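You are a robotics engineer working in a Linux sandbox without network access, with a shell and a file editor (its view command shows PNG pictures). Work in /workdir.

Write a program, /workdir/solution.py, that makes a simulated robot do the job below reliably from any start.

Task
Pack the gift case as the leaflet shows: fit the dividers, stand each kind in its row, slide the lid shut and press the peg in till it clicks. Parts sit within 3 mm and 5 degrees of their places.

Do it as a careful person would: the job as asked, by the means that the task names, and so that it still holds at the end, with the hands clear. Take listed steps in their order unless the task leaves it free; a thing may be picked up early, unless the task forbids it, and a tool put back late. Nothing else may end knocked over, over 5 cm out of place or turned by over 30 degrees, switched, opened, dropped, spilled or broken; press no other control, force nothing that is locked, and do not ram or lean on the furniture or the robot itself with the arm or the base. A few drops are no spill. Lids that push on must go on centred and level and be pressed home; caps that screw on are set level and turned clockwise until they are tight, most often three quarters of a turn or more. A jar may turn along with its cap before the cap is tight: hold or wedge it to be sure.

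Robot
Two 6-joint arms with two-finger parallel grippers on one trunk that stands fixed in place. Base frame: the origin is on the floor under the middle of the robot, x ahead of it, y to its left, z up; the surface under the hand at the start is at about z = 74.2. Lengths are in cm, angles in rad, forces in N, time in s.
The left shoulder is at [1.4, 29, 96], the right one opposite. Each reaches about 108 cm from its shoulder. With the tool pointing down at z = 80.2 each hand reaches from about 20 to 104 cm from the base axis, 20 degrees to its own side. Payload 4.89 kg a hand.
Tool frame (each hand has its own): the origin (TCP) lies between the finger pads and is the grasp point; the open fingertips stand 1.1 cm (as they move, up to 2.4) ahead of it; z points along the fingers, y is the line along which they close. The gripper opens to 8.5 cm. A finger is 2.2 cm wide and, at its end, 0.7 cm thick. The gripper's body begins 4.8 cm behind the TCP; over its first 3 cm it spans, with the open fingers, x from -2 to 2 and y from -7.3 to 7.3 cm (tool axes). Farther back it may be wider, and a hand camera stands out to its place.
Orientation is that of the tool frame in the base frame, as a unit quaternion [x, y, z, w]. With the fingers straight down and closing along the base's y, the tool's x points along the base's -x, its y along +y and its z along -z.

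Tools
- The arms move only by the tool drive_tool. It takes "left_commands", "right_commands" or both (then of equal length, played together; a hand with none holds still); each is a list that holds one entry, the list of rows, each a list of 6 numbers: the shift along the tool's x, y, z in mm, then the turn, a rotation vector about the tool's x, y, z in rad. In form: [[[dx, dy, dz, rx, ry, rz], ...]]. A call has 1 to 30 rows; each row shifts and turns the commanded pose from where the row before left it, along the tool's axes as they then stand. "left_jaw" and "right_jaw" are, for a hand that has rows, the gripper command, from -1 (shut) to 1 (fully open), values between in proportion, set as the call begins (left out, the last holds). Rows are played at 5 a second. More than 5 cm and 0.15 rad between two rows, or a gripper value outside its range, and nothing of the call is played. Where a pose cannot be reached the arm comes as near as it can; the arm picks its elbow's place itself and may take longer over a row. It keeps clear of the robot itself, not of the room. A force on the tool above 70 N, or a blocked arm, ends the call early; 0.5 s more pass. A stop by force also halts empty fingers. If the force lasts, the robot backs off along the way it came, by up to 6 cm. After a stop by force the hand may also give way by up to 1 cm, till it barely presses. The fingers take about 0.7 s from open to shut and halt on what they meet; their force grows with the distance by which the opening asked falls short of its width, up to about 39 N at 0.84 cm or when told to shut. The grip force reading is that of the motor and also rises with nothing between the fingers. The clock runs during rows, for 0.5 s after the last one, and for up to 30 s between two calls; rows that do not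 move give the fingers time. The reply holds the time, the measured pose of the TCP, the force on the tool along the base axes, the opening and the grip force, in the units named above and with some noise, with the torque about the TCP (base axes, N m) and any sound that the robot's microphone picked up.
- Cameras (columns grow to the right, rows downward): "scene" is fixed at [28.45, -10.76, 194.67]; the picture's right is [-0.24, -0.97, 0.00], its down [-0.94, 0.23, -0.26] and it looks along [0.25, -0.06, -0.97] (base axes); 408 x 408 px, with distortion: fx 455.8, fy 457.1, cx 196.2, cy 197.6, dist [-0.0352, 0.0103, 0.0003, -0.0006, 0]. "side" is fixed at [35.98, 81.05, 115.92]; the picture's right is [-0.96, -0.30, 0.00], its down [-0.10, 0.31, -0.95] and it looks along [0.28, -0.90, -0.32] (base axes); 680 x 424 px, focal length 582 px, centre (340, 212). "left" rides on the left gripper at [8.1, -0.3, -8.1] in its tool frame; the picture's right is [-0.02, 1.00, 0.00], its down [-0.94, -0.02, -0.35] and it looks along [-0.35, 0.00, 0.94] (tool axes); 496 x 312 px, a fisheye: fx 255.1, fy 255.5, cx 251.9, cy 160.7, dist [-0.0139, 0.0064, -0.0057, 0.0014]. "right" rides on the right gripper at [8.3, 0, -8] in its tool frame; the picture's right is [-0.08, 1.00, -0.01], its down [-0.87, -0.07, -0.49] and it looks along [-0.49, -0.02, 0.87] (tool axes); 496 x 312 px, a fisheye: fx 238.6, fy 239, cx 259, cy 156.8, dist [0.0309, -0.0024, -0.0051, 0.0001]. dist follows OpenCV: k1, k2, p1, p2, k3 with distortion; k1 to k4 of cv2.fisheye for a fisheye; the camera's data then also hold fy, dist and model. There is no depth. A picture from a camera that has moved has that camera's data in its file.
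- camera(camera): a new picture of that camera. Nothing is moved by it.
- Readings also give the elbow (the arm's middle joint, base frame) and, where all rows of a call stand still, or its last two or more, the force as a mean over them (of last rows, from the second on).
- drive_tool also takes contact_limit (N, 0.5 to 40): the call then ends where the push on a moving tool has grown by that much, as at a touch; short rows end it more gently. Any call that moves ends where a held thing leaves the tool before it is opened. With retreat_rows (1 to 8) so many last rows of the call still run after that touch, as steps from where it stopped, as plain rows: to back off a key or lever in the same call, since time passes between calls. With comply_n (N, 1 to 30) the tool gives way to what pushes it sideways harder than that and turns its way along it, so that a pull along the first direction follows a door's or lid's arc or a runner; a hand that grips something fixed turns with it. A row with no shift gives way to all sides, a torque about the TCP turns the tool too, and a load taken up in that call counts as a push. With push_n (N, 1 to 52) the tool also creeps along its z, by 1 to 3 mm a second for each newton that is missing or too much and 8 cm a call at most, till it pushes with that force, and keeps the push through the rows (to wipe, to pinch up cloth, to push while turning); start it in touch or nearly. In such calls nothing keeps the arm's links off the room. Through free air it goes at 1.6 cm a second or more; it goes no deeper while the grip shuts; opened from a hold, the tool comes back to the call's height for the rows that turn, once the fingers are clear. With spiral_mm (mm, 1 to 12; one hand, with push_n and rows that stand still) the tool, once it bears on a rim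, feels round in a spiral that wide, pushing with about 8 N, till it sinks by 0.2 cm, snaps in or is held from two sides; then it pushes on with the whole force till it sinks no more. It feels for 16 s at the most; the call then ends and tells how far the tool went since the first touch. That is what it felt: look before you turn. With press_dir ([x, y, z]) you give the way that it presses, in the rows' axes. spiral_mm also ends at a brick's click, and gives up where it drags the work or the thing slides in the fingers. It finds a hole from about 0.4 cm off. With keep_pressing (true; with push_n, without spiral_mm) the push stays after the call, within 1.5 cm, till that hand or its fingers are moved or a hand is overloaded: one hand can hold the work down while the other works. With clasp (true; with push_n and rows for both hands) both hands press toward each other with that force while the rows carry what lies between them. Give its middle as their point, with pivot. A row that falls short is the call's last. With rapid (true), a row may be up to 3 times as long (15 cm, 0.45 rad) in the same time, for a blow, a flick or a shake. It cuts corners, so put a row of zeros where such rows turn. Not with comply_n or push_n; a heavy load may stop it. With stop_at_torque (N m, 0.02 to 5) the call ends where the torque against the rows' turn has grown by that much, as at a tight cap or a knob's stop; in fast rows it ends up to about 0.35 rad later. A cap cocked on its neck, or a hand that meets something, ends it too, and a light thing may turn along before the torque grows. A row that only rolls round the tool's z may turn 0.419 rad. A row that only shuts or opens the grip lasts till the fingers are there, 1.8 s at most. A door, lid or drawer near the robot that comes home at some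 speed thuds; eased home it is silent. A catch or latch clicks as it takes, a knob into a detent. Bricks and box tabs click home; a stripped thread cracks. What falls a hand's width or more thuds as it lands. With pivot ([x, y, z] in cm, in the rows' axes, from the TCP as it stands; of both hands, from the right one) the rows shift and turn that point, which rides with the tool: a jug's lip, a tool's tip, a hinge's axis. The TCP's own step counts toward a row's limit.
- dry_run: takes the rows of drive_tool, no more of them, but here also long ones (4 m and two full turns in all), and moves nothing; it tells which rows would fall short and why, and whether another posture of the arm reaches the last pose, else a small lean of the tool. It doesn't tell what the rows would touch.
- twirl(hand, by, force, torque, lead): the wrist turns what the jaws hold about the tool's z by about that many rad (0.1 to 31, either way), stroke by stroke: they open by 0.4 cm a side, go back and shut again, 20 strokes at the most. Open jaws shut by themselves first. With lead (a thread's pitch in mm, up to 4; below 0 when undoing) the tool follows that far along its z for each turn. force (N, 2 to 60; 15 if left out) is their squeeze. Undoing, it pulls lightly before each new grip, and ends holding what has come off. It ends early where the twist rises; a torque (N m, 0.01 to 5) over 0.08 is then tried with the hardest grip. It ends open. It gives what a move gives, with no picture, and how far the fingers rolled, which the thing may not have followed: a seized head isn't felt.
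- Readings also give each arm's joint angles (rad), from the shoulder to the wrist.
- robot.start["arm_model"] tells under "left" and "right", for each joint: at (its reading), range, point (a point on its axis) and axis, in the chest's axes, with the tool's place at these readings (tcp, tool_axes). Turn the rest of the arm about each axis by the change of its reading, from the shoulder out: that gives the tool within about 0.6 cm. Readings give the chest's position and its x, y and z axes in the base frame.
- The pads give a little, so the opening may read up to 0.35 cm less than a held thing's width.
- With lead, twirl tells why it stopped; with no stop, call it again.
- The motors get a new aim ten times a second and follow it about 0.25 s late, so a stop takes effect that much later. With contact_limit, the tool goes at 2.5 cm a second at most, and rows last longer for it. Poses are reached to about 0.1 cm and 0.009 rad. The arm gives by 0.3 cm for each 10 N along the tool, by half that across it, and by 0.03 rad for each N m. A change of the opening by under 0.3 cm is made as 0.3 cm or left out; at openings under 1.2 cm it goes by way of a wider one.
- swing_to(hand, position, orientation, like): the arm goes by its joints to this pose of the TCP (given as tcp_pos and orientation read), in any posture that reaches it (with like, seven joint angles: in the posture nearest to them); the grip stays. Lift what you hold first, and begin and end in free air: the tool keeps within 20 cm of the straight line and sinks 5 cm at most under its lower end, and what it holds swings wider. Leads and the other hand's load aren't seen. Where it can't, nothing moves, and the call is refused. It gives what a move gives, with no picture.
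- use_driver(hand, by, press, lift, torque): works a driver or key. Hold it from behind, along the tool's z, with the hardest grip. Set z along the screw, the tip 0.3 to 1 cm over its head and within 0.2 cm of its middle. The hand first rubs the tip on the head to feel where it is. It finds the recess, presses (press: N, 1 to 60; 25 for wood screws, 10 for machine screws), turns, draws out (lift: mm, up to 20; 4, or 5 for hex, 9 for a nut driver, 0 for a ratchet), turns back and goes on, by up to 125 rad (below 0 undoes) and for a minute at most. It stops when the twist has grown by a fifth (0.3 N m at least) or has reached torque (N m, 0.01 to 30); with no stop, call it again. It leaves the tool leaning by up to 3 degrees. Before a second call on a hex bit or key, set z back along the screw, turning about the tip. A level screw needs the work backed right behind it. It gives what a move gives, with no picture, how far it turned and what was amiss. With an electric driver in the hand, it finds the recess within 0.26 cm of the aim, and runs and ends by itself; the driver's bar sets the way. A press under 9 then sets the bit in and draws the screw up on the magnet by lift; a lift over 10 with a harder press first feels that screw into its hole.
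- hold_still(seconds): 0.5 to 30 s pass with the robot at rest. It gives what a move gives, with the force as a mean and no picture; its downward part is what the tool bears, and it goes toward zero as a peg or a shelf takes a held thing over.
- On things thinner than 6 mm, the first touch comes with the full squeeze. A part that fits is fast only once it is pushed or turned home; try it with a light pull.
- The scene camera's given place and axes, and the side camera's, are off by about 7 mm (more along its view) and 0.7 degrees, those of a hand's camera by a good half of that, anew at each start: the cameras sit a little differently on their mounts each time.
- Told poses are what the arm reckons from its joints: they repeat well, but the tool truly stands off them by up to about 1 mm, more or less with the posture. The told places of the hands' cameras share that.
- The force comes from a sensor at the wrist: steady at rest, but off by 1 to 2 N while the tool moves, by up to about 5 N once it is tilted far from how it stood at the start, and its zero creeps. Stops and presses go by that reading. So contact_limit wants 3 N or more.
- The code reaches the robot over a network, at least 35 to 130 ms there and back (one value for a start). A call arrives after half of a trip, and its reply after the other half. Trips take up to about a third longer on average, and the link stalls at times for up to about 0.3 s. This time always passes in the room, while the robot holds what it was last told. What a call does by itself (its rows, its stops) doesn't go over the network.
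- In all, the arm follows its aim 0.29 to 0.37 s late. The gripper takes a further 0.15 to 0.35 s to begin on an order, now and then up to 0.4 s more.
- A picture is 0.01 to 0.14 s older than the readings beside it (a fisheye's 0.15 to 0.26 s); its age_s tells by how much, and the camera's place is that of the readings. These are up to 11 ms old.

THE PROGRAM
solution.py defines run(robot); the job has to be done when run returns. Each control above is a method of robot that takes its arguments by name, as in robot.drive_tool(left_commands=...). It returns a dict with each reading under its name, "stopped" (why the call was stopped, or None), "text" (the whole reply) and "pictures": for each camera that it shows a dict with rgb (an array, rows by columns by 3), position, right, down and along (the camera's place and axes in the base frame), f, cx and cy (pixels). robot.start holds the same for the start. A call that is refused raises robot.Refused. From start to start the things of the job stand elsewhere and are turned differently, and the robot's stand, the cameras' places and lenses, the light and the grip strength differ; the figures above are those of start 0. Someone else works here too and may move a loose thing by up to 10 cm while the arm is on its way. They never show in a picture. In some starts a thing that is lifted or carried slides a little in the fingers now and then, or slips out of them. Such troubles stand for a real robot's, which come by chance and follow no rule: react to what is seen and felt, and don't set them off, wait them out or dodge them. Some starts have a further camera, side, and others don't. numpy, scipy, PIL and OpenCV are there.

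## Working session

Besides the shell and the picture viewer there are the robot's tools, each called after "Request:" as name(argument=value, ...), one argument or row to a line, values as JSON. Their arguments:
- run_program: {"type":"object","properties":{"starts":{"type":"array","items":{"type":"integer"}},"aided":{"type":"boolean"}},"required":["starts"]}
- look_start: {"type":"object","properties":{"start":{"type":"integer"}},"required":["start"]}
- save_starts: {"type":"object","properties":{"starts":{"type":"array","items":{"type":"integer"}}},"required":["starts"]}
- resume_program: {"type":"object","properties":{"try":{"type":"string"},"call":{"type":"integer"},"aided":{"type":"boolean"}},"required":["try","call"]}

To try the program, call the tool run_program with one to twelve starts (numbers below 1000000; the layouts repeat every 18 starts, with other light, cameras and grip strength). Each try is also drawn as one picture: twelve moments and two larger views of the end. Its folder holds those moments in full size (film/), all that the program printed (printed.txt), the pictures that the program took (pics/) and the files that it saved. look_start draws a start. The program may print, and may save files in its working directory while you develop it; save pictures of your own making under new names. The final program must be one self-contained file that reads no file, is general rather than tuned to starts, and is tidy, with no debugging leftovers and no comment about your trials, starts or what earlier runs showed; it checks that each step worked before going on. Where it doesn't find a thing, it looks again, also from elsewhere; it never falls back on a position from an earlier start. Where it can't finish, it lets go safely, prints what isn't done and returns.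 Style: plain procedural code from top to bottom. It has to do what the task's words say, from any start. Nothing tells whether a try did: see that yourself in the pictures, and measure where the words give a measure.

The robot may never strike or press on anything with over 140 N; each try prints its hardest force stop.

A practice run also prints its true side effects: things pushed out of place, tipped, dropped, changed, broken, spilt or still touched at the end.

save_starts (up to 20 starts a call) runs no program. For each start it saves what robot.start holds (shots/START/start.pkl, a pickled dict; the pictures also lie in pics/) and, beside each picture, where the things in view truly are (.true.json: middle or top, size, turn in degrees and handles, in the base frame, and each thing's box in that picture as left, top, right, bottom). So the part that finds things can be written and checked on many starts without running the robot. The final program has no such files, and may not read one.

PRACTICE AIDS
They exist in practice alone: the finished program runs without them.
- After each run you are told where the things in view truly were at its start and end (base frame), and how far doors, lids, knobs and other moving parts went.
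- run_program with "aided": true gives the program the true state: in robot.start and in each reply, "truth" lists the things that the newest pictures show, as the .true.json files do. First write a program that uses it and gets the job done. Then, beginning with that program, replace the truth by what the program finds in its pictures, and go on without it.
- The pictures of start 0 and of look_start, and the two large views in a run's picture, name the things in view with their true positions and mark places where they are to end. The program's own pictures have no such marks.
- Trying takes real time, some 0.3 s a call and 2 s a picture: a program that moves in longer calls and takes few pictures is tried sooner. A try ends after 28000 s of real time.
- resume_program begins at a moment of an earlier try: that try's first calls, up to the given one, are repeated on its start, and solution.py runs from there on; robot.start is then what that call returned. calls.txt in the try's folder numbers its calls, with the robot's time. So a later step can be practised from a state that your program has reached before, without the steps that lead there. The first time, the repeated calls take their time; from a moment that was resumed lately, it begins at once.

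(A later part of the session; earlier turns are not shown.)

Request:
run_program(
  starts=[0,9,17,10],
  aided=true,
)

```text
start 0: the program ran to its end; ended at 111 s after 72 calls; force stops 0; side effects: none; picture: runs/008_start0/film.png
truly, at the start (base frame, cm): pine gift case middle [68.7, -19.2, 80.1], turned -174.0 degrees; long divider middle [72.9, 13.4, 77.5], turned 59.0 degrees; short divider middle [79.1, 9.7, 77.5], turned 59.0 degrees; long divider middle [76.0, 11.6, 77.5], turned 59.0 degrees; short divider middle [82.2, 7.8, 77.5], turned 59.0 degrees; small oil bottle middle [56.7, -40.6, 78.7], turned -120.0 degrees; small oil bottle middle [54.6, 10.3, 78.7], turned -176.0 degrees; small oil bottle middle [49.4, -60.1, 78.7], turned -92.0 degrees; small honey jar middle [47.7, -25.6, 78.4], turned 116.0 degrees; small honey jar middle [62.3, -1.0, 78.4], turned -65.0 degrees; small honey jar middle [49.3, 2.5, 78.4], turned -4.0 degrees; round paprika tin middle [62.3, 11.6, 78.4], turned -122.0 degrees; round paprika tin middle [48.4, -8.0, 78.4], turned 81.0 degrees; round paprika tin middle [56.5, 24.1, 78.4], turned -169.0 degrees; sliding lid middle [73.6, -56.2, 75.7], turned 161.0 degrees; red locking peg middle [64.1, -38.5, 75.2], turned -110.0 degrees
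truly, at the end (base frame, cm): pine gift case middle [68.7, -19.2, 80.1], turned -174.0 degrees; long divider middle [72.9, 13.4, 77.5], turned 59.0 degrees; short divider middle [79.1, 9.7, 77.5], turned 59.0 degrees; long divider middle [76.0, 11.6, 77.5], turned 59.0 degrees; short divider middle [82.2, 7.8, 77.5], turned 59.0 degrees; small oil bottle middle [56.7, -40.6, 78.7], turned -120.0 degrees; small oil bottle middle [54.6, 10.3, 78.7], turned -176.0 degrees; small oil bottle middle [49.4, -60.1, 78.7], turned -92.0 degrees; small honey jar middle [47.7, -25.6, 78.4], turned 116.0 degrees; small honey jar middle [62.3, -1.0, 78.4], turned -65.0 degrees; small honey jar middle [49.3, 2.5, 78.4], turned -4.0 degrees; round paprika tin middle [62.3, 11.6, 78.4], turned -122.0 degrees; round paprika tin middle [48.4, -8.0, 78.4], turned 81.0 degrees; round paprika tin middle [56.5, 24.1, 78.4], turned -169.0 degrees; sliding lid middle [73.6, -56.2, 75.7], turned 161.0 degrees; red locking peg middle [64.1, -38.5, 75.2], turned -110.0 degrees

start 9: the program ran to its end; ended at 115 s after 72 calls; force stops 0; side effects: none; picture: runs/008_start9/film.png
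truly, at the start (base frame, cm): pine gift case middle [89.4, 7.5, 80.1], turned 15.0 degrees; long divider middle [88.8, 38.1, 77.6], turned 75.0 degrees; short divider middle [95.3, 36.4, 77.6], turned 75.0 degrees; long divider middle [92.1, 37.2, 77.6], turned 75.0 degrees; short divider middle [98.5, 35.5, 77.6], turned 75.0 degrees; small oil bottle middle [71.2, -33.5, 78.7], turned 22.0 degrees; small oil bottle middle [81.2, -13.0, 78.7], turned -121.0 degrees; small oil bottle middle [73.7, -18.0, 78.7], turned -101.0 degrees; small honey jar middle [73.7, -9.5, 78.5], turned -52.0 degrees; small honey jar middle [76.6, 39.4, 78.5], turned -1.0 degrees; small honey jar middle [67.2, 27.1, 78.5], turned -173.0 degrees; round paprika tin middle [63.1, 38.8, 78.5], turned -115.0 degrees; round paprika tin middle [68.7, 2.0, 78.5], turned -121.0 degrees; round paprika tin middle [73.6, 54.0, 78.5], turned 153.0 degrees; sliding lid middle [104.8, -26.1, 76.0], turned -30.0 degrees; red locking peg middle [85.2, -25.0, 75.5], turned -66.0 degrees
truly, at the end (base frame, cm): pine gift case middle [89.4, 7.5, 80.1], turned 15.0 degrees; long divider middle [88.8, 38.1, 77.6], turned 75.0 degrees; short divider middle [95.3, 36.4, 77.6], turned 75.0 degrees; long divider middle [92.1, 37.2, 77.6], turned 75.0 degrees; short divider middle [98.5, 35.5, 77.6], turned 75.0 degrees; small oil bottle middle [71.2, -33.5, 78.7], turned 22.0 degrees; small oil bottle middle [81.2, -13.0, 78.7], turned -121.0 degrees; small oil bottle middle [73.7, -18.0, 78.7], turned -101.0 degrees; small honey jar middle [73.7, -9.5, 78.5], turned -52.0 degrees; small honey jar middle [76.6, 39.4, 78.5], turned -1.0 degrees; small honey jar middle [67.2, 27.1, 78.5], turned -173.0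 degrees; round paprika tin middle [63.1, 38.8, 78.5], turned -115.0 degrees; round paprika tin middle [68.7, 2.0, 78.5], turned -121.0 degrees; round paprika tin middle [73.6, 54.0, 78.5], turned 153.0 degrees; sliding lid middle [104.8, -26.1, 76.0], turned -30.0 degrees; red locking peg middle [85.2, -25.0, 75.5], turned -66.0 degrees

start 17: the program ran to its end; ended at 109 s after 72 calls; force stops 0; side effects: none; picture: runs/008_start17/film.png
truly, at the start (base frame, cm): pine gift case middle [61.0, 14.5, 79.9], turned -71.0 degrees; long divider middle [59.5, 39.6, 77.5], turned 108.0 degrees; short divider middle [65.5, 42.3, 77.5], turned 108.0 degrees; long divider middle [62.7, 40.7, 77.5], turned 108.0 degrees; short divider middle [69.0, 42.7, 77.5], turned 108.0 degrees; small oil bottle middle [50.6, 31.4, 78.5], turned -163.0 degrees; small oil bottle middle [63.7, -6.4, 78.5], turned 174.0 degrees; small oil bottle middle [37.9, 51.6, 78.5], turned -43.0 degrees; small honey jar middle [48.8, -0.2, 78.3], turned -8.0 degrees; small honey jar middle [62.8, -28.2, 78.3], turned 8.0 degrees; small honey jar middle [46.3, 9.7, 78.3], turned 32.0 degrees; round paprika tin middle [59.4, 60.2, 78.3], turned 6.0 degrees; round paprika tin middle [76.4, 43.1, 78.3], turned -156.0 degrees; round paprika tin middle [45.7, 40.1, 78.3], turned 78.0 degrees; sliding lid middle [95.3, -2.5, 75.8], turned -9.0 degrees; red locking peg middle [57.1, -12.9, 75.3], turned -101.0 degrees
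truly, at the end (base frame, cm): pine gift case middle [61.0, 14.5, 79.9], turned -71.0 degrees; long divider middle [59.5, 39.6, 77.5], turned 108.0 degrees; short divider middle [65.5, 42.3, 77.5], turned 108.0 degrees; long divider middle [62.7, 40.7, 77.5], turned 108.0 degrees; short divider middle [69.0, 42.7, 77.5], turned 108.0 degrees; small oil bottle middle [50.6, 31.4, 78.5], turned -163.0 degrees; small oil bottle middle [63.7, -6.4, 78.5], turned 174.0 degrees; small oil bottle middle [37.9, 51.6, 78.5], turned -43.0 degrees; small honey jar middle [48.8, -0.2, 78.3], turned -8.0 degrees; small honey jar middle [62.8, -28.2, 78.3], turned 8.0 degrees; small honey jar middle [46.3, 9.7, 78.3], turned 32.0 degrees; round paprika tin middle [59.4, 60.2, 78.3], turned 6.0 degrees; round paprika tin middle [76.4, 43.1, 78.3], turned -156.0 degrees; round paprika tin middle [45.7, 40.1, 78.3], turned 78.0 degrees; sliding lid middle [95.3, -2.5, 75.8], turned -9.0 degrees; red locking peg middle [57.1, -12.9, 75.3], turned -101.0 degrees

start 10: the program ran to its end; ended at 113 s after 72 calls; force stops 0; side effects: none; picture: runs/008_start10/film.png
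truly, at the start (base frame, cm): pine gift case middle [67.3, -41.1, 78.7], turned -126.0 degrees; long divider middle [80.4, -14.1, 76.4], turned 39.0 degrees; short divider middle [84.5, -19.1, 76.4], turned 39.0 degrees; long divider middle [82.4, -16.6, 76.4], turned 39.0 degrees; short divider middle [86.5, -21.7, 76.4], turned 39.0 degrees; small oil bottle middle [29.6, -64.0, 77.5], turned 29.0 degrees; small oil bottle middle [92.7, -40.9, 77.5], turned 38.0 degrees; small oil bottle middle [46.3, -40.3, 77.5], turned -128.0 degrees; small honey jar middle [47.8, -53.9, 77.2], turned -154.0 degrees; small honey jar middle [101.0, -33.5, 77.2], turned 135.0 degrees; small honey jar middle [72.2, -7.4, 77.2], turned 56.0 degrees; round paprika tin middle [52.0, -31.4, 77.2], turned 105.0 degrees; round paprika tin middle [104.6, -18.6, 77.2], turned 27.0 degrees; round paprika tin middle [83.4, 7.8, 77.2], turned -135.0 degrees; sliding lid middle [62.9, -74.6, 74.8], turned 145.0 degrees; red locking peg middle [44.2, -46.7, 74.3], turned -4.0 degrees
truly, at the end (base frame, cm): pine gift case middle [67.3, -41.1, 78.7], turned -126.0 degrees; long divider middle [80.4, -14.1, 76.4], turned 39.0 degrees; short divider middle [84.5, -19.1, 76.4], turned 39.0 degrees; long divider middle [82.4, -16.6, 76.4], turned 39.0 degrees; short divider middle [86.5, -21.7, 76.4], turned 39.0 degrees; small oil bottle middle [29.6, -64.0, 77.5], turned 29.0 degrees; small oil bottle middle [92.7, -40.9, 77.5], turned 38.0 degrees; small oil bottle middle [46.3, -40.3, 77.5], turned -128.0 degrees; small honey jar middle [47.8, -53.9, 77.2], turned -154.0 degrees; small honey jar middle [101.0, -33.5, 77.2], turned 135.0 degrees; small honey jar middle [72.2, -7.4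, 77.2], turned 56.0 degrees; round paprika tin middle [52.0, -31.4, 77.2], turned 105.0 degrees; round paprika tin middle [104.6, -18.6, 77.2], turned 27.0 degrees; round paprika tin middle [83.4, 7.8, 77.2], turned -135.0 degrees; sliding lid middle [62.9, -74.6, 74.8], turned 145.0 degrees; red locking peg middle [44.2, -46.7, 74.3], turned -4.0 degrees
```

```bash
cd /workdir && ls dev dev/src && wc -l dev/src/*
```

```text
dev:
base0.py
build.sh
cal.pkl
data.py
debug.py
m1.py
m2.py
m3.py
meas.py
mont.py
off.py
p1.npy
rec.py
src
sv0.pkl
sv1.pkl
sv10.pkl
sv11.pkl
sv12.pkl
sv13.pkl
sv14.pkl
sv15.pkl
sv16.pkl
sv17.pkl
sv2.pkl
sv3.pkl
sv4.pkl
sv5.pkl
sv6.pkl
sv7.pkl
sv8.pkl
sv9.pkl
t1.py
t10.py
t2.py
t2p.py
t3.py
t4.py
t5.py
t6.py
t7.py
t8.py
t9.py
tr.py
x1.py

dev/src:
10_core.py
20_shapes.py
30_vision.py
40_plan.py
50_find.py
  209 dev/src/10_core.py
  196 dev/src/20_shapes.py
  260 dev/src/30_vision.py
  190 dev/src/40_plan.py
  121 dev/src/50_find.py
  976 total
```

```bash
cd /workdir && cat dev/src/10_core.py dev/src/20_shapes.py
```

```text
"""Packs the gift case: dividers, three rows of goods, sliding lid, locking peg.

Lengths are in cm and angles in rad. A pose is a 4 x 4 matrix in the base frame.
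"""
from dataclasses import make_dataclass
from functools import lru_cache
from types import SimpleNamespace

import cv2
import numpy as np
from scipy.optimize import least_squares
from scipy.spatial import ConvexHull
from scipy.spatial.transform import Rotation

HANDS = ("left", "right")
SIDE = {"left": 1.0, "right": -1.0}
OTHER = {"left": "right", "right": "left"}
FULL_OPENING = 8.52
FINGERS_DOWN = np.diag([-1.0, 1.0, -1.0, 1.0])

# What the program knows at the moment: the robot, its last readings and the things on the table.
now = SimpleNamespace()


class Trouble(Exception):
    """A step did not work out."""


# ---------------------------------------------------------------- poses

def shift(x=0.0, y=0.0, z=0.0):
    pose = np.eye(4)
    pose[:3, 3] = x, y, z
    return pose


def turn(x=0.0, y=0.0, z=0.0):
    pose = np.eye(4)
    pose[:3, :3] = cv2.Rodrigues(np.array([x, y, z], float))[0]
    return pose


def inverse(pose):
    return np.linalg.inv(pose)


def apply(pose, points):
    return np.asarray(points, float) @ pose[:3, :3].T + pose[:3, 3]


def length(vector):
    return np.linalg.norm(vector, axis=-1)


def unit(vector):
    return vector / np.maximum(length(vector), 1e-12)[..., None]


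def wrap(angle):
    return (angle + np.pi) % (2 * np.pi) - np.pi


def heading(pose):
    return np.arctan2(pose[1, 0], pose[0, 0])


def rotation_of(pose):
    return Rotation.from_matrix(pose[:3, :3]).as_rotvec()


def tilt_of(pose):
    return np.arccos(np.clip(pose[2, 2], -1, 1))


def at_height(pose, z):
    return shift(z=z - pose[2, 3]) @ pose


def swing(start, end):
    """The shortest rotation vector that takes one unit vector to another."""
    axis = np.cross(start, end)
    return unit(axis) * np.arctan2(length(axis), np.dot(start, end))


# ---------------------------------------------------------------- arms

UPPER_ARM, FOREARM, WRIST_OFFSET, WRIST_LINK, TOOL_LENGTH = 42.5, 39.2, 13.4, 10.0, 24.2


def posture(hand, poses):
    """Elbow-up inverse kinematics for one pose or a stack of them; spare is the reach left over."""
    side, base = SIDE[hand], now.shoulder[hand]
    along = poses[..., :3, 2]
    wrist = poses[..., :3, 3] - TOOL_LENGTH * along
    out = wrist - base
    bearing = np.arctan2(out[..., 1], out[..., 0])
    bearing = bearing + side * np.arcsin(WRIST_OFFSET / np.maximum(length(out[..., :2]), WRIST_OFFSET))
    normal = np.stack([-np.sin(bearing), np.cos(bearing), 0 * bearing], -1)
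    link = unit(np.cross(along, normal))
    knuckle = wrist - WRIST_LINK * link
    forearm_end = knuckle + side * WRIST_OFFSET * normal
    span = length(forearm_end - base)
    line = unit(forearm_end - base)
    ahead = np.minimum((span ** 2 + UPPER_ARM ** 2 - FOREARM ** 2) / (2 * span), UPPER_ARM)[..., None]
    elbow = base + line * ahead + np.cross(line, normal) * np.sqrt(UPPER_ARM ** 2 - ahead ** 2)
    roll = np.arctan2(-(poses[..., :3, 1] * link).sum(-1), -(poses[..., :3, 0] * link).sum(-1))
    spare = UPPER_ARM + FOREARM - span
    sound = (span > 20) & (abs(roll) < 2.98) & (abs((along * normal).sum(-1)) < 0.9) & (abs(bearing) < 1.9)
    return SimpleNamespace(spare=np.where(sound, spare, -99.0), yaw=bearing + roll, roll=roll,
                           wrist=wrist, knuckle=knuckle, forearm_end=forearm_end, elbow=elbow)


def reaches(hand, poses, spare=0.5):
    return posture(hand, poses).spare > spare


def within_reach(hand, pose, pivot=None):
    """The pose, leant back toward the shoulder about a pivot as far as the arm needs."""
    pivot = pose[:3, 3] if pivot is None else pivot
    axis = unit(np.cross(pivot - now.shoulder[hand], [0, 0, 1]))
    leant = np.array([shift(*pivot) @ turn(*lean * axis) @ shift(*-pivot) @ pose for lean in np.arange(0, 0.9, 0.03)])
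    return leant[np.argmax(reaches(hand, leant))]


def tool(hand):
    pose = shift(*now.reply[hand + "_tcp_pos"])
    pose[:3, :3] = Rotation.from_quat(now.reply[hand + "_orientation"]).as_matrix()
    return pose


def opening(hand):
    return now.reply[hand + "_width"]


def force(hand):
    return np.array(now.reply.get(hand + "_mean force", now.reply[hand + "_wrist_force"]))


def torque(hand):
    return np.array(now.reply[hand + "_torque"])


def coordinates(hand, pose):
    """Place, lean and yaw of a tool pose; the yaw is counted the way the wrist has to turn to get there."""
    lean = swing([0, 0, -1.0], pose[:3, 2])
    yaw = heading(turn(*-lean) @ pose @ FINGERS_DOWN)
    wound = posture(hand, pose).yaw
    return np.r_[pose[:3, 3], apply(turn(z=-yaw), lean)[:2], wound + wrap(yaw - wound)]


def between(hand, start, end, step):
    """Poses from start (left out) to end, a row's worth apart."""
    a, b = coordinates(hand, start), coordinates(hand, end)
    count = int(max(1, np.ceil(length((b - a)[:3]) / step), np.ceil(length((b - a)[3:]) / 0.145)))
    while True:
        poses = [shift(*c[:3]) @ turn(z=c[5]) @ turn(*c[3:5]) @ FINGERS_DOWN for c in np.linspace(a, b, count + 1)]
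        if max(length(rotation_of(inverse(p) @ q)) for p, q in zip(poses, poses[1:])) < min(0.148, 0.06 * step):
            return poses[1:]
        count += 1 + count // 10


def drive(hand, rows, **options):
    now.reply = now.robot.drive_tool(**{hand + "_commands": [np.asarray(rows, float).tolist()]}, **options)
    return now.reply["stopped"]


def move(hand, *goals, step=4.5, rest=0, width=None, **options):
    """Takes the tool through the goals in straight lines. Returns why it stopped early, or None."""
    poses = [now.aim[hand]]
    for goal in goals:
        if abs(goal - poses[-1]).max() > 1e-4:
            poses += between(hand, poses[-1], goal, step)
    poses += [goals[-1]] * max(rest, width is not None and len(poses) < 2)
    steps = [inverse(p) @ q for p, q in zip(poses, poses[1:])]
    rows = [np.r_[10 * s[:3, 3], rotation_of(s)] for s in steps]
    if width is not None:
        options[hand + "_jaw"] = float(np.clip(2 * width / FULL_OPENING - 1, -1, 1))
    stopped = None
    while rows and not stopped:
        stopped = drive(hand, rows[:30], **options)
        rows = rows[30:]
    # The commanded pose is not reported: it is tracked here, and drawn toward the measured one.
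    error = inverse(goals[-1]) @ tool(hand)
    if stopped or length(error[:3, 3]) > 0.3 or length(rotation_of(error)) > 0.025:
        now.aim[hand] = tool(hand)
    else:
        now.aim[hand] = goals[-1] @ shift(*0.35 * error[:3, 3]) @ turn(*0.35 * rotation_of(error))
    return stopped


def set_opening(hand, width):
    drive(hand, [[0] * 6], **{hand + "_jaw": float(np.clip(2 * width / FULL_OPENING - 1, -1, 1))})
    return opening(hand)


def settle(seconds=0.6):
    now.reply = now.robot.hold_still(seconds=seconds)


def begin(robot):
    vars(now).clear()
    now.robot, now.reply = robot, robot.start
    chest = np.array(robot.start["chest position"])
    now.shoulder = {hand: chest + robot.start["arm_model"][hand]["point"][0] for hand in HANDS}
    now.aim = {hand: tool(hand) for hand in HANDS}
    now.camera_fix = {camera: np.zeros(6) for camera in ("scene",) + HANDS}
    now.scale, now.table, now.table_colour = 1.0, 74.2, (3.0, 0.03, 100, 140)
    now.things, now.case, now.held = [], None, None


# ---------------------------------------------------------------- shapes
# Every thing has its origin in the middle of its underside. All sizes are multiplied by now.scale.

INNER_X, INNER_Y, CLOSED_END, OPEN_END, OUTER_Y = 10.657, 9.742, -11.81, 12.435, 10.918
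FLOOR, SILL, RIM, HOLE_X = 0.8, 9.7, 11.216, 11.55
CELL_X, CELL_Y = 7.2, 6.6
DIVIDER_END = {"long divider": 10.412, "short divider": 9.453}
DIVIDER_TOP = 5.072
RACK_FLOOR, COMB_X, COMB_TOP, RACK_SLOTS = 0.6, 6.1, 2.0, 3.45 * np.array([-1.5, -0.5, 0.5, 1.5])
LID_X, LID_Y, PLATE, HANDLE_TOP, LID_HOLE_X = 11.5, 10.111, 0.6, 2.834, 10.6
ROWS = {"bottle": CELL_Y, "jar": 0.0, "tin": -CELL_Y}
# Round things as stacks of sections: lower radius, lower height, upper radius, upper height.
TURNED = {"bottle": [(2.4, 0, 2.4, 5.0), (2.4, 5.0, 1.3, 6.8), (1.375, 6.8, 1.375, 8.503)],
          "jar": [(2.4, 0, 2.4, 6.0), (2.15, 6.0, 2.15, 7.99)],
          "tin": [(2.44, 0, 2.44, 7.99)],
          "peg": [(0.4, 0, 0.4, 2.0), (0.9, 2.0, 0.9, 3.633)]}


def rectangle(x0, x1, y0, y1, z):
    return np.array([[x0, y0, z], [x1, y0, z], [x1, y1, z], [x0, y1, z]], float)


def circle(radius, z, count=16, x=0.0):
    angles = np.linspace(0, 2 * np.pi, count, endpoint=False)
    return np.c_[x + radius * np.cos(angles), radius * np.sin(angles), np.full(count, z)]


def grid(*axes):
    return np.stack(np.meshgrid(*axes, indexing="ij"), -1).reshape(-1, len(axes)).astype(float)


def loft(lower, upper, margin=0.0):
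    """A convex solid between two rings of corners: its faces, points on its edges and the room it wants."""
    sides = [*zip(lower, upper), *zip(lower, np.roll(lower, 1, 0)), *zip(upper, np.roll(upper, 1, 0))]
    points = np.vstack([np.linspace(a, b, 2 + int(0.8 * length(b - a) ** 0.7)) for a, b in sides])
    faces = np.unique(ConvexHull(np.vstack([lower, upper])).equations.round(5), axis=0)
    return SimpleNamespace(faces=faces, points=np.unique(points.round(4), axis=0), margin=margin)


def box(x0, x1, y0, y1, z0, z1, margin=0.0):
    return loft(rectangle(x0, x1, y0, y1, z0), rectangle(x0, x1, y0, y1, z1), margin)


def outline(corners, closed=True, spacing=0.5, lit=True):
    """Samples along a chain of edges: point, direction and whether the left side is sure to be the brighter."""
    corners = np.array(corners, float)
    samples = []
    for a, b in zip(corners[:None if closed else -1], np.roll(corners, -1, 0)):
        count = max(1, round(length(b - a) / spacing))
        samples += [np.r_[a + (b - a) * (k + 0.5) / count, unit(b - a), lit] for k in range(count)]
    return np.array(samples)


def shape(solids, edges=(), patches=()):
    """Solids take up room and hide things; edges and patches (tint, weight, points) show in pictures."""
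    points = np.vstack([solid.points for solid in solids])
    middle = np.array([0, 0, points[:, 2].max() / 2])
    return SimpleNamespace(solids=solids, points=points, middle=middle, size=length(points - middle).max(),
                           margins=np.concatenate([np.full(len(solid.points), solid.margin) for solid in solids]),
                           edges=np.vstack([np.zeros((0, 7)), *edges]), patches=patches)


def case_shape():
    half = [(CLOSED_END, OUTER_Y), (OPEN_END, OUTER_Y), (OPEN_END, INNER_Y), (-INNER_X, INNER_Y)]
    rim = [(x, -y, RIM) for x, y in half] + [(x, y, RIM) for x, y in half[::-1]]
    sill = rectangle(INNER_X, OPEN_END, -INNER_Y, INNER_Y, SILL)
    return shape([box(CLOSED_END, OPEN_END, -OUTER_Y, OUTER_Y, 0, FLOOR),
                  box(CLOSED_END, OPEN_END, INNER_Y, OUTER_Y, 0, RIM),
                  box(CLOSED_END, OPEN_END, -OUTER_Y, -INNER_Y, 0, RIM),
                  box(CLOSED_END, -INNER_X, -OUTER_Y, OUTER_Y, 0, RIM),
                  box(INNER_X, OPEN_END, -OUTER_Y, OUTER_Y, 0, SILL)],
                 [outline(rim), outline(sill[[1, 2]], False), outline(sill[[3, 0]], False),
                  outline(circle(0.45, SILL, 16, HOLE_X)[::-1])],
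                 [("pale", 0.7, outline(rectangle(-11.2, 11.6, -10.3, 10.3, RIM), spacing=3)[:, :3]),
                  ("pale", 0.3, grid([-3, 0, 3], [-3, 0, 3], [FLOOR])),
                  ("pale", -0.6, outline(rectangle(-14, 14.6, -13.1, 13.1, RIM), spacing=4)[:, :3])])


def lid_shape():
    arrow = [(x, y - 5.58, PLATE) for x, y in [(-5.8, 0), (-3.65, 1.2), (-3.65, 0.42), (1.75, 0.42),
                                               (1.75, -0.42), (-3.65, -0.42), (-3.65, -1.2)]]
    plate = rectangle(0.8 - LID_X, LID_X, -LID_Y, LID_Y, PLATE)
    return shape([box(-LID_X, LID_X, -LID_Y, LID_Y, 0, PLATE), box(-3.8, 3.8, -0.9, 0.9, PLATE, HANDLE_TOP)],
                 [outline(plate, False), outline([(-LID_X, 9.7, PLATE), (-LID_X, -9.7, PLATE)], False, 1.0),
                  outline(arrow, spacing=0.3), outline(circle(0.47, PLATE, 16, LID_HOLE_X)[::-1])],
                 [("pale", 1.0, outline(rectangle(-9.7, 9.7, -8.5, 8.5, PLATE), spacing=3)[:, :3]),
                  ("dark", 0.3, grid([-2, 0, 2], [0], [1.7])),
                  ("dark", 0.2, grid([-4.5, -4, -2, 0], [-5.58], [PLATE])),
                  ("table", 0.8, outline(rectangle(-13.3, 13.3, -11.9, 11.9, PLATE), spacing=4)[:, :3])])


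def divider_shape(end):
    ends = [outline([(x, y, 0.3), (x, y, DIVIDER_TOP)], False, lit=False) for x in (-end, end) for y in (-0.15, 0.15)]
    return shape([box(-end, end, -0.15, 0.15, 0, DIVIDER_TOP)],
                 [outline(rectangle(-end, end, -0.15, 0.15, DIVIDER_TOP)), *ends],
                 [("pale", 0.5, grid(np.linspace(0.3 - end, end - 0.3, 24), [0], [DIVIDER_TOP]))])


def rack_shape():
    """The rack is known by the dividers that stand in it."""
    return shape([box(-7, 7, -6.3, 6.3, 0, RACK_FLOOR)] + [box(x - 0.8, x + 0.8, -6.3, 6.3, 0, COMB_TOP) for x in (-COMB_X, COMB_X)],
                 [outline(rectangle(-9.4, 9.4, y - 0.15, y + 0.15, RACK_FLOOR + DIVIDER_TOP), spacing=1) for y in RACK_SLOTS],
                 [("dark", 1.0, grid(np.linspace(-8.5, 8.5, 7), np.linspace(-5, 5, 7), [2.5])),
                  ("dark", -0.7, outline(rectangle(-12, 12, -8.5, 8.5, 2.5), spacing=3)[:, :3])])


def leaflet_shape():
    slope = [[15.5, 0, 25.5], [0, 1, 0]]
    return shape([loft(rectangle(0, 22, -21, 21, 0), rectangle(17, 22, -21, 21, 28), 1.0)],
                 [outline(np.array([[1, 21], [0, 21], [0, -21], [1, -21]]) @ slope, False, 1)],
                 [("pale", 1.0, grid([0.07, 0.3, 0.55, 0.8], np.linspace(-18, 18, 10)) @ slope),
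                  ("table", 0.5, grid([-2], np.linspace(-20, 20, 10), [0])),
                  ("table", 0.5, grid([0.1, 0.25, 0.4], [-25, 25]) @ slope)])


def turned_shape(kind, tint, chamfer):
    sections = TURNED[kind]
    top_radius, top = sections[-1][2:]
    edges = [outline(circle(top_radius - chamfer, top, 48), lit=False)]
    if kind == "peg":
        edges = [outline(circle(top_radius - chamfer, z, 20), lit=False) for z in (2.0, top)]
        patches = [(tint, 1.0, np.vstack([circle(0.4, 2.5, 4), circle(0.4, 3.1, 4)])),
                   ("pale", 0.5, grid([0], [0], [0.4, 0.8, 1.2])), ("table", 0.5, grid([0], [-1.7, 1.7], [0.2, 1.2, 4.6])),
                   (tint, -0.8, grid([0], [-1.7, 1.7], [1.0, 2.8, 4.6]))]
    else:
        inside, around = circle(1.8, 5.3, 10), circle(4.0, 6, 10)
        patches = [(tint, 1.0, inside)]
        if kind == "bottle":
            edges.append(outline(circle(2.4, 5.0, 24), lit=False))
        else:
            patches = [("pale", 0.4, circle(top_radius - 0.5, top, 8)), (tint, 0.6, circle(1.9, 6.0, 12))]
        patches += [("table", -0.4, inside), ("table", 0.4, around), (tint, -0.4, around)]
    return shape([loft(circle(r0, z0), circle(r1, z1)) for r0, z0, r1, z1 in sections], edges, patches)


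SHAPES = {"case": case_shape(), "lid": lid_shape(), "rack": rack_shape(), "leaflet": leaflet_shape(),
          "bottle": turned_shape("bottle", "green", 0.07), "jar": turned_shape("jar", "yellow", 0.04),
          "tin": turned_shape("tin", "red", 0.1), "peg": turned_shape("peg", "red", 0.03),
          **{kind: divider_shape(end) for kind, end in DIVIDER_END.items()}}
Thing = make_dataclass("Thing", ["kind", "pose", "shape", "score", "packed"], eq=False)


def new_thing(kind, pose, form=None):
    return Thing(kind, pose, form or SHAPES[kind], 0.0, False)


def points_of(pose, points):
    """Points of a shape in the base frame, for one pose or a stack of them."""
    return now.scale * np.reshape(points, (-1, 3)) @ np.swapaxes(pose[..., :3, :3], -1, -2) + pose[..., None, :3, 3]


def middle_of(thing):
    return points_of(thing.pose, thing.shape.middle)[0]


def spot(x=0.0, y=0.0, z=0.0):
    """A shift within a shape."""
    return shift(*now.scale * np.array([x, y, z]))


def tip_ahead(width):
    """How far the fingertips stand ahead of the TCP; the fingers swing forward as they close."""
    return np.sqrt(5.75 ** 2 - (3.7 - (8.54 - width) / 2) ** 2) - 3.3


@lru_cache(maxsize=None)
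def gripper_shape(width):
    tip, half = tip_ahead(width), width / 2
    solids = [loft(circle(4.3, -6.8, 10), circle(4.3, -24, 10), 0.5),
              box(3, 10.3, -2.4, 2.4, -13, -8.8, 1.0), box(-6.3, 0, -2.5, 2.5, -17, -11.5, 0.5)]
    for side in (-1, 1):
        def ring(depth, x, inner, outer):
            return rectangle(-x, x, side * inner, side * outer, tip - depth)
        solids += [loft(ring(0, 1.1, half, half + 0.72), ring(3.8, 1.1, half, half + 0.72)),
                   loft(ring(0.7, 0.68, half, half + 1.45), ring(3.8, 0.68, half, half + 1.45)),
                   loft(ring(3.8, 1.42, half, half + 1.5), ring(4.9, 1.42, half, half + 3.15)),
                   loft(ring(4.9, 1.9, half, half + 3.15), ring(9.2, 1.9, min(half, 1.5), 6.2 + 0.17 * half), 0.2)]
    return shape(solids)


def distances(thing, points):
    """How far points lie outside each solid of a thing; the solids count along the first axis."""
    local = (apply(inverse(thing.pose), points) / now.scale).astype(np.float32)
    return now.scale * np.array([(np.tensordot(solid.faces[:, :3].astype(np.float32), local, (1, -1)).T + solid.faces[:, 3]).T.max(0)
                                 for solid in thing.shape.solids])


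def room_at(points, things):
    return np.min([np.full(np.shape(points)[:-1], 99.0)] + [distances(thing, points).min(0) for thing in things], 0)


def inside_table(points):
    """How far points lie inside the table's outline."""
    return -(np.asarray(points)[..., :2] @ now.table_edges[:, :2].T + now.table_edges[:, 2]).max(-1)
```

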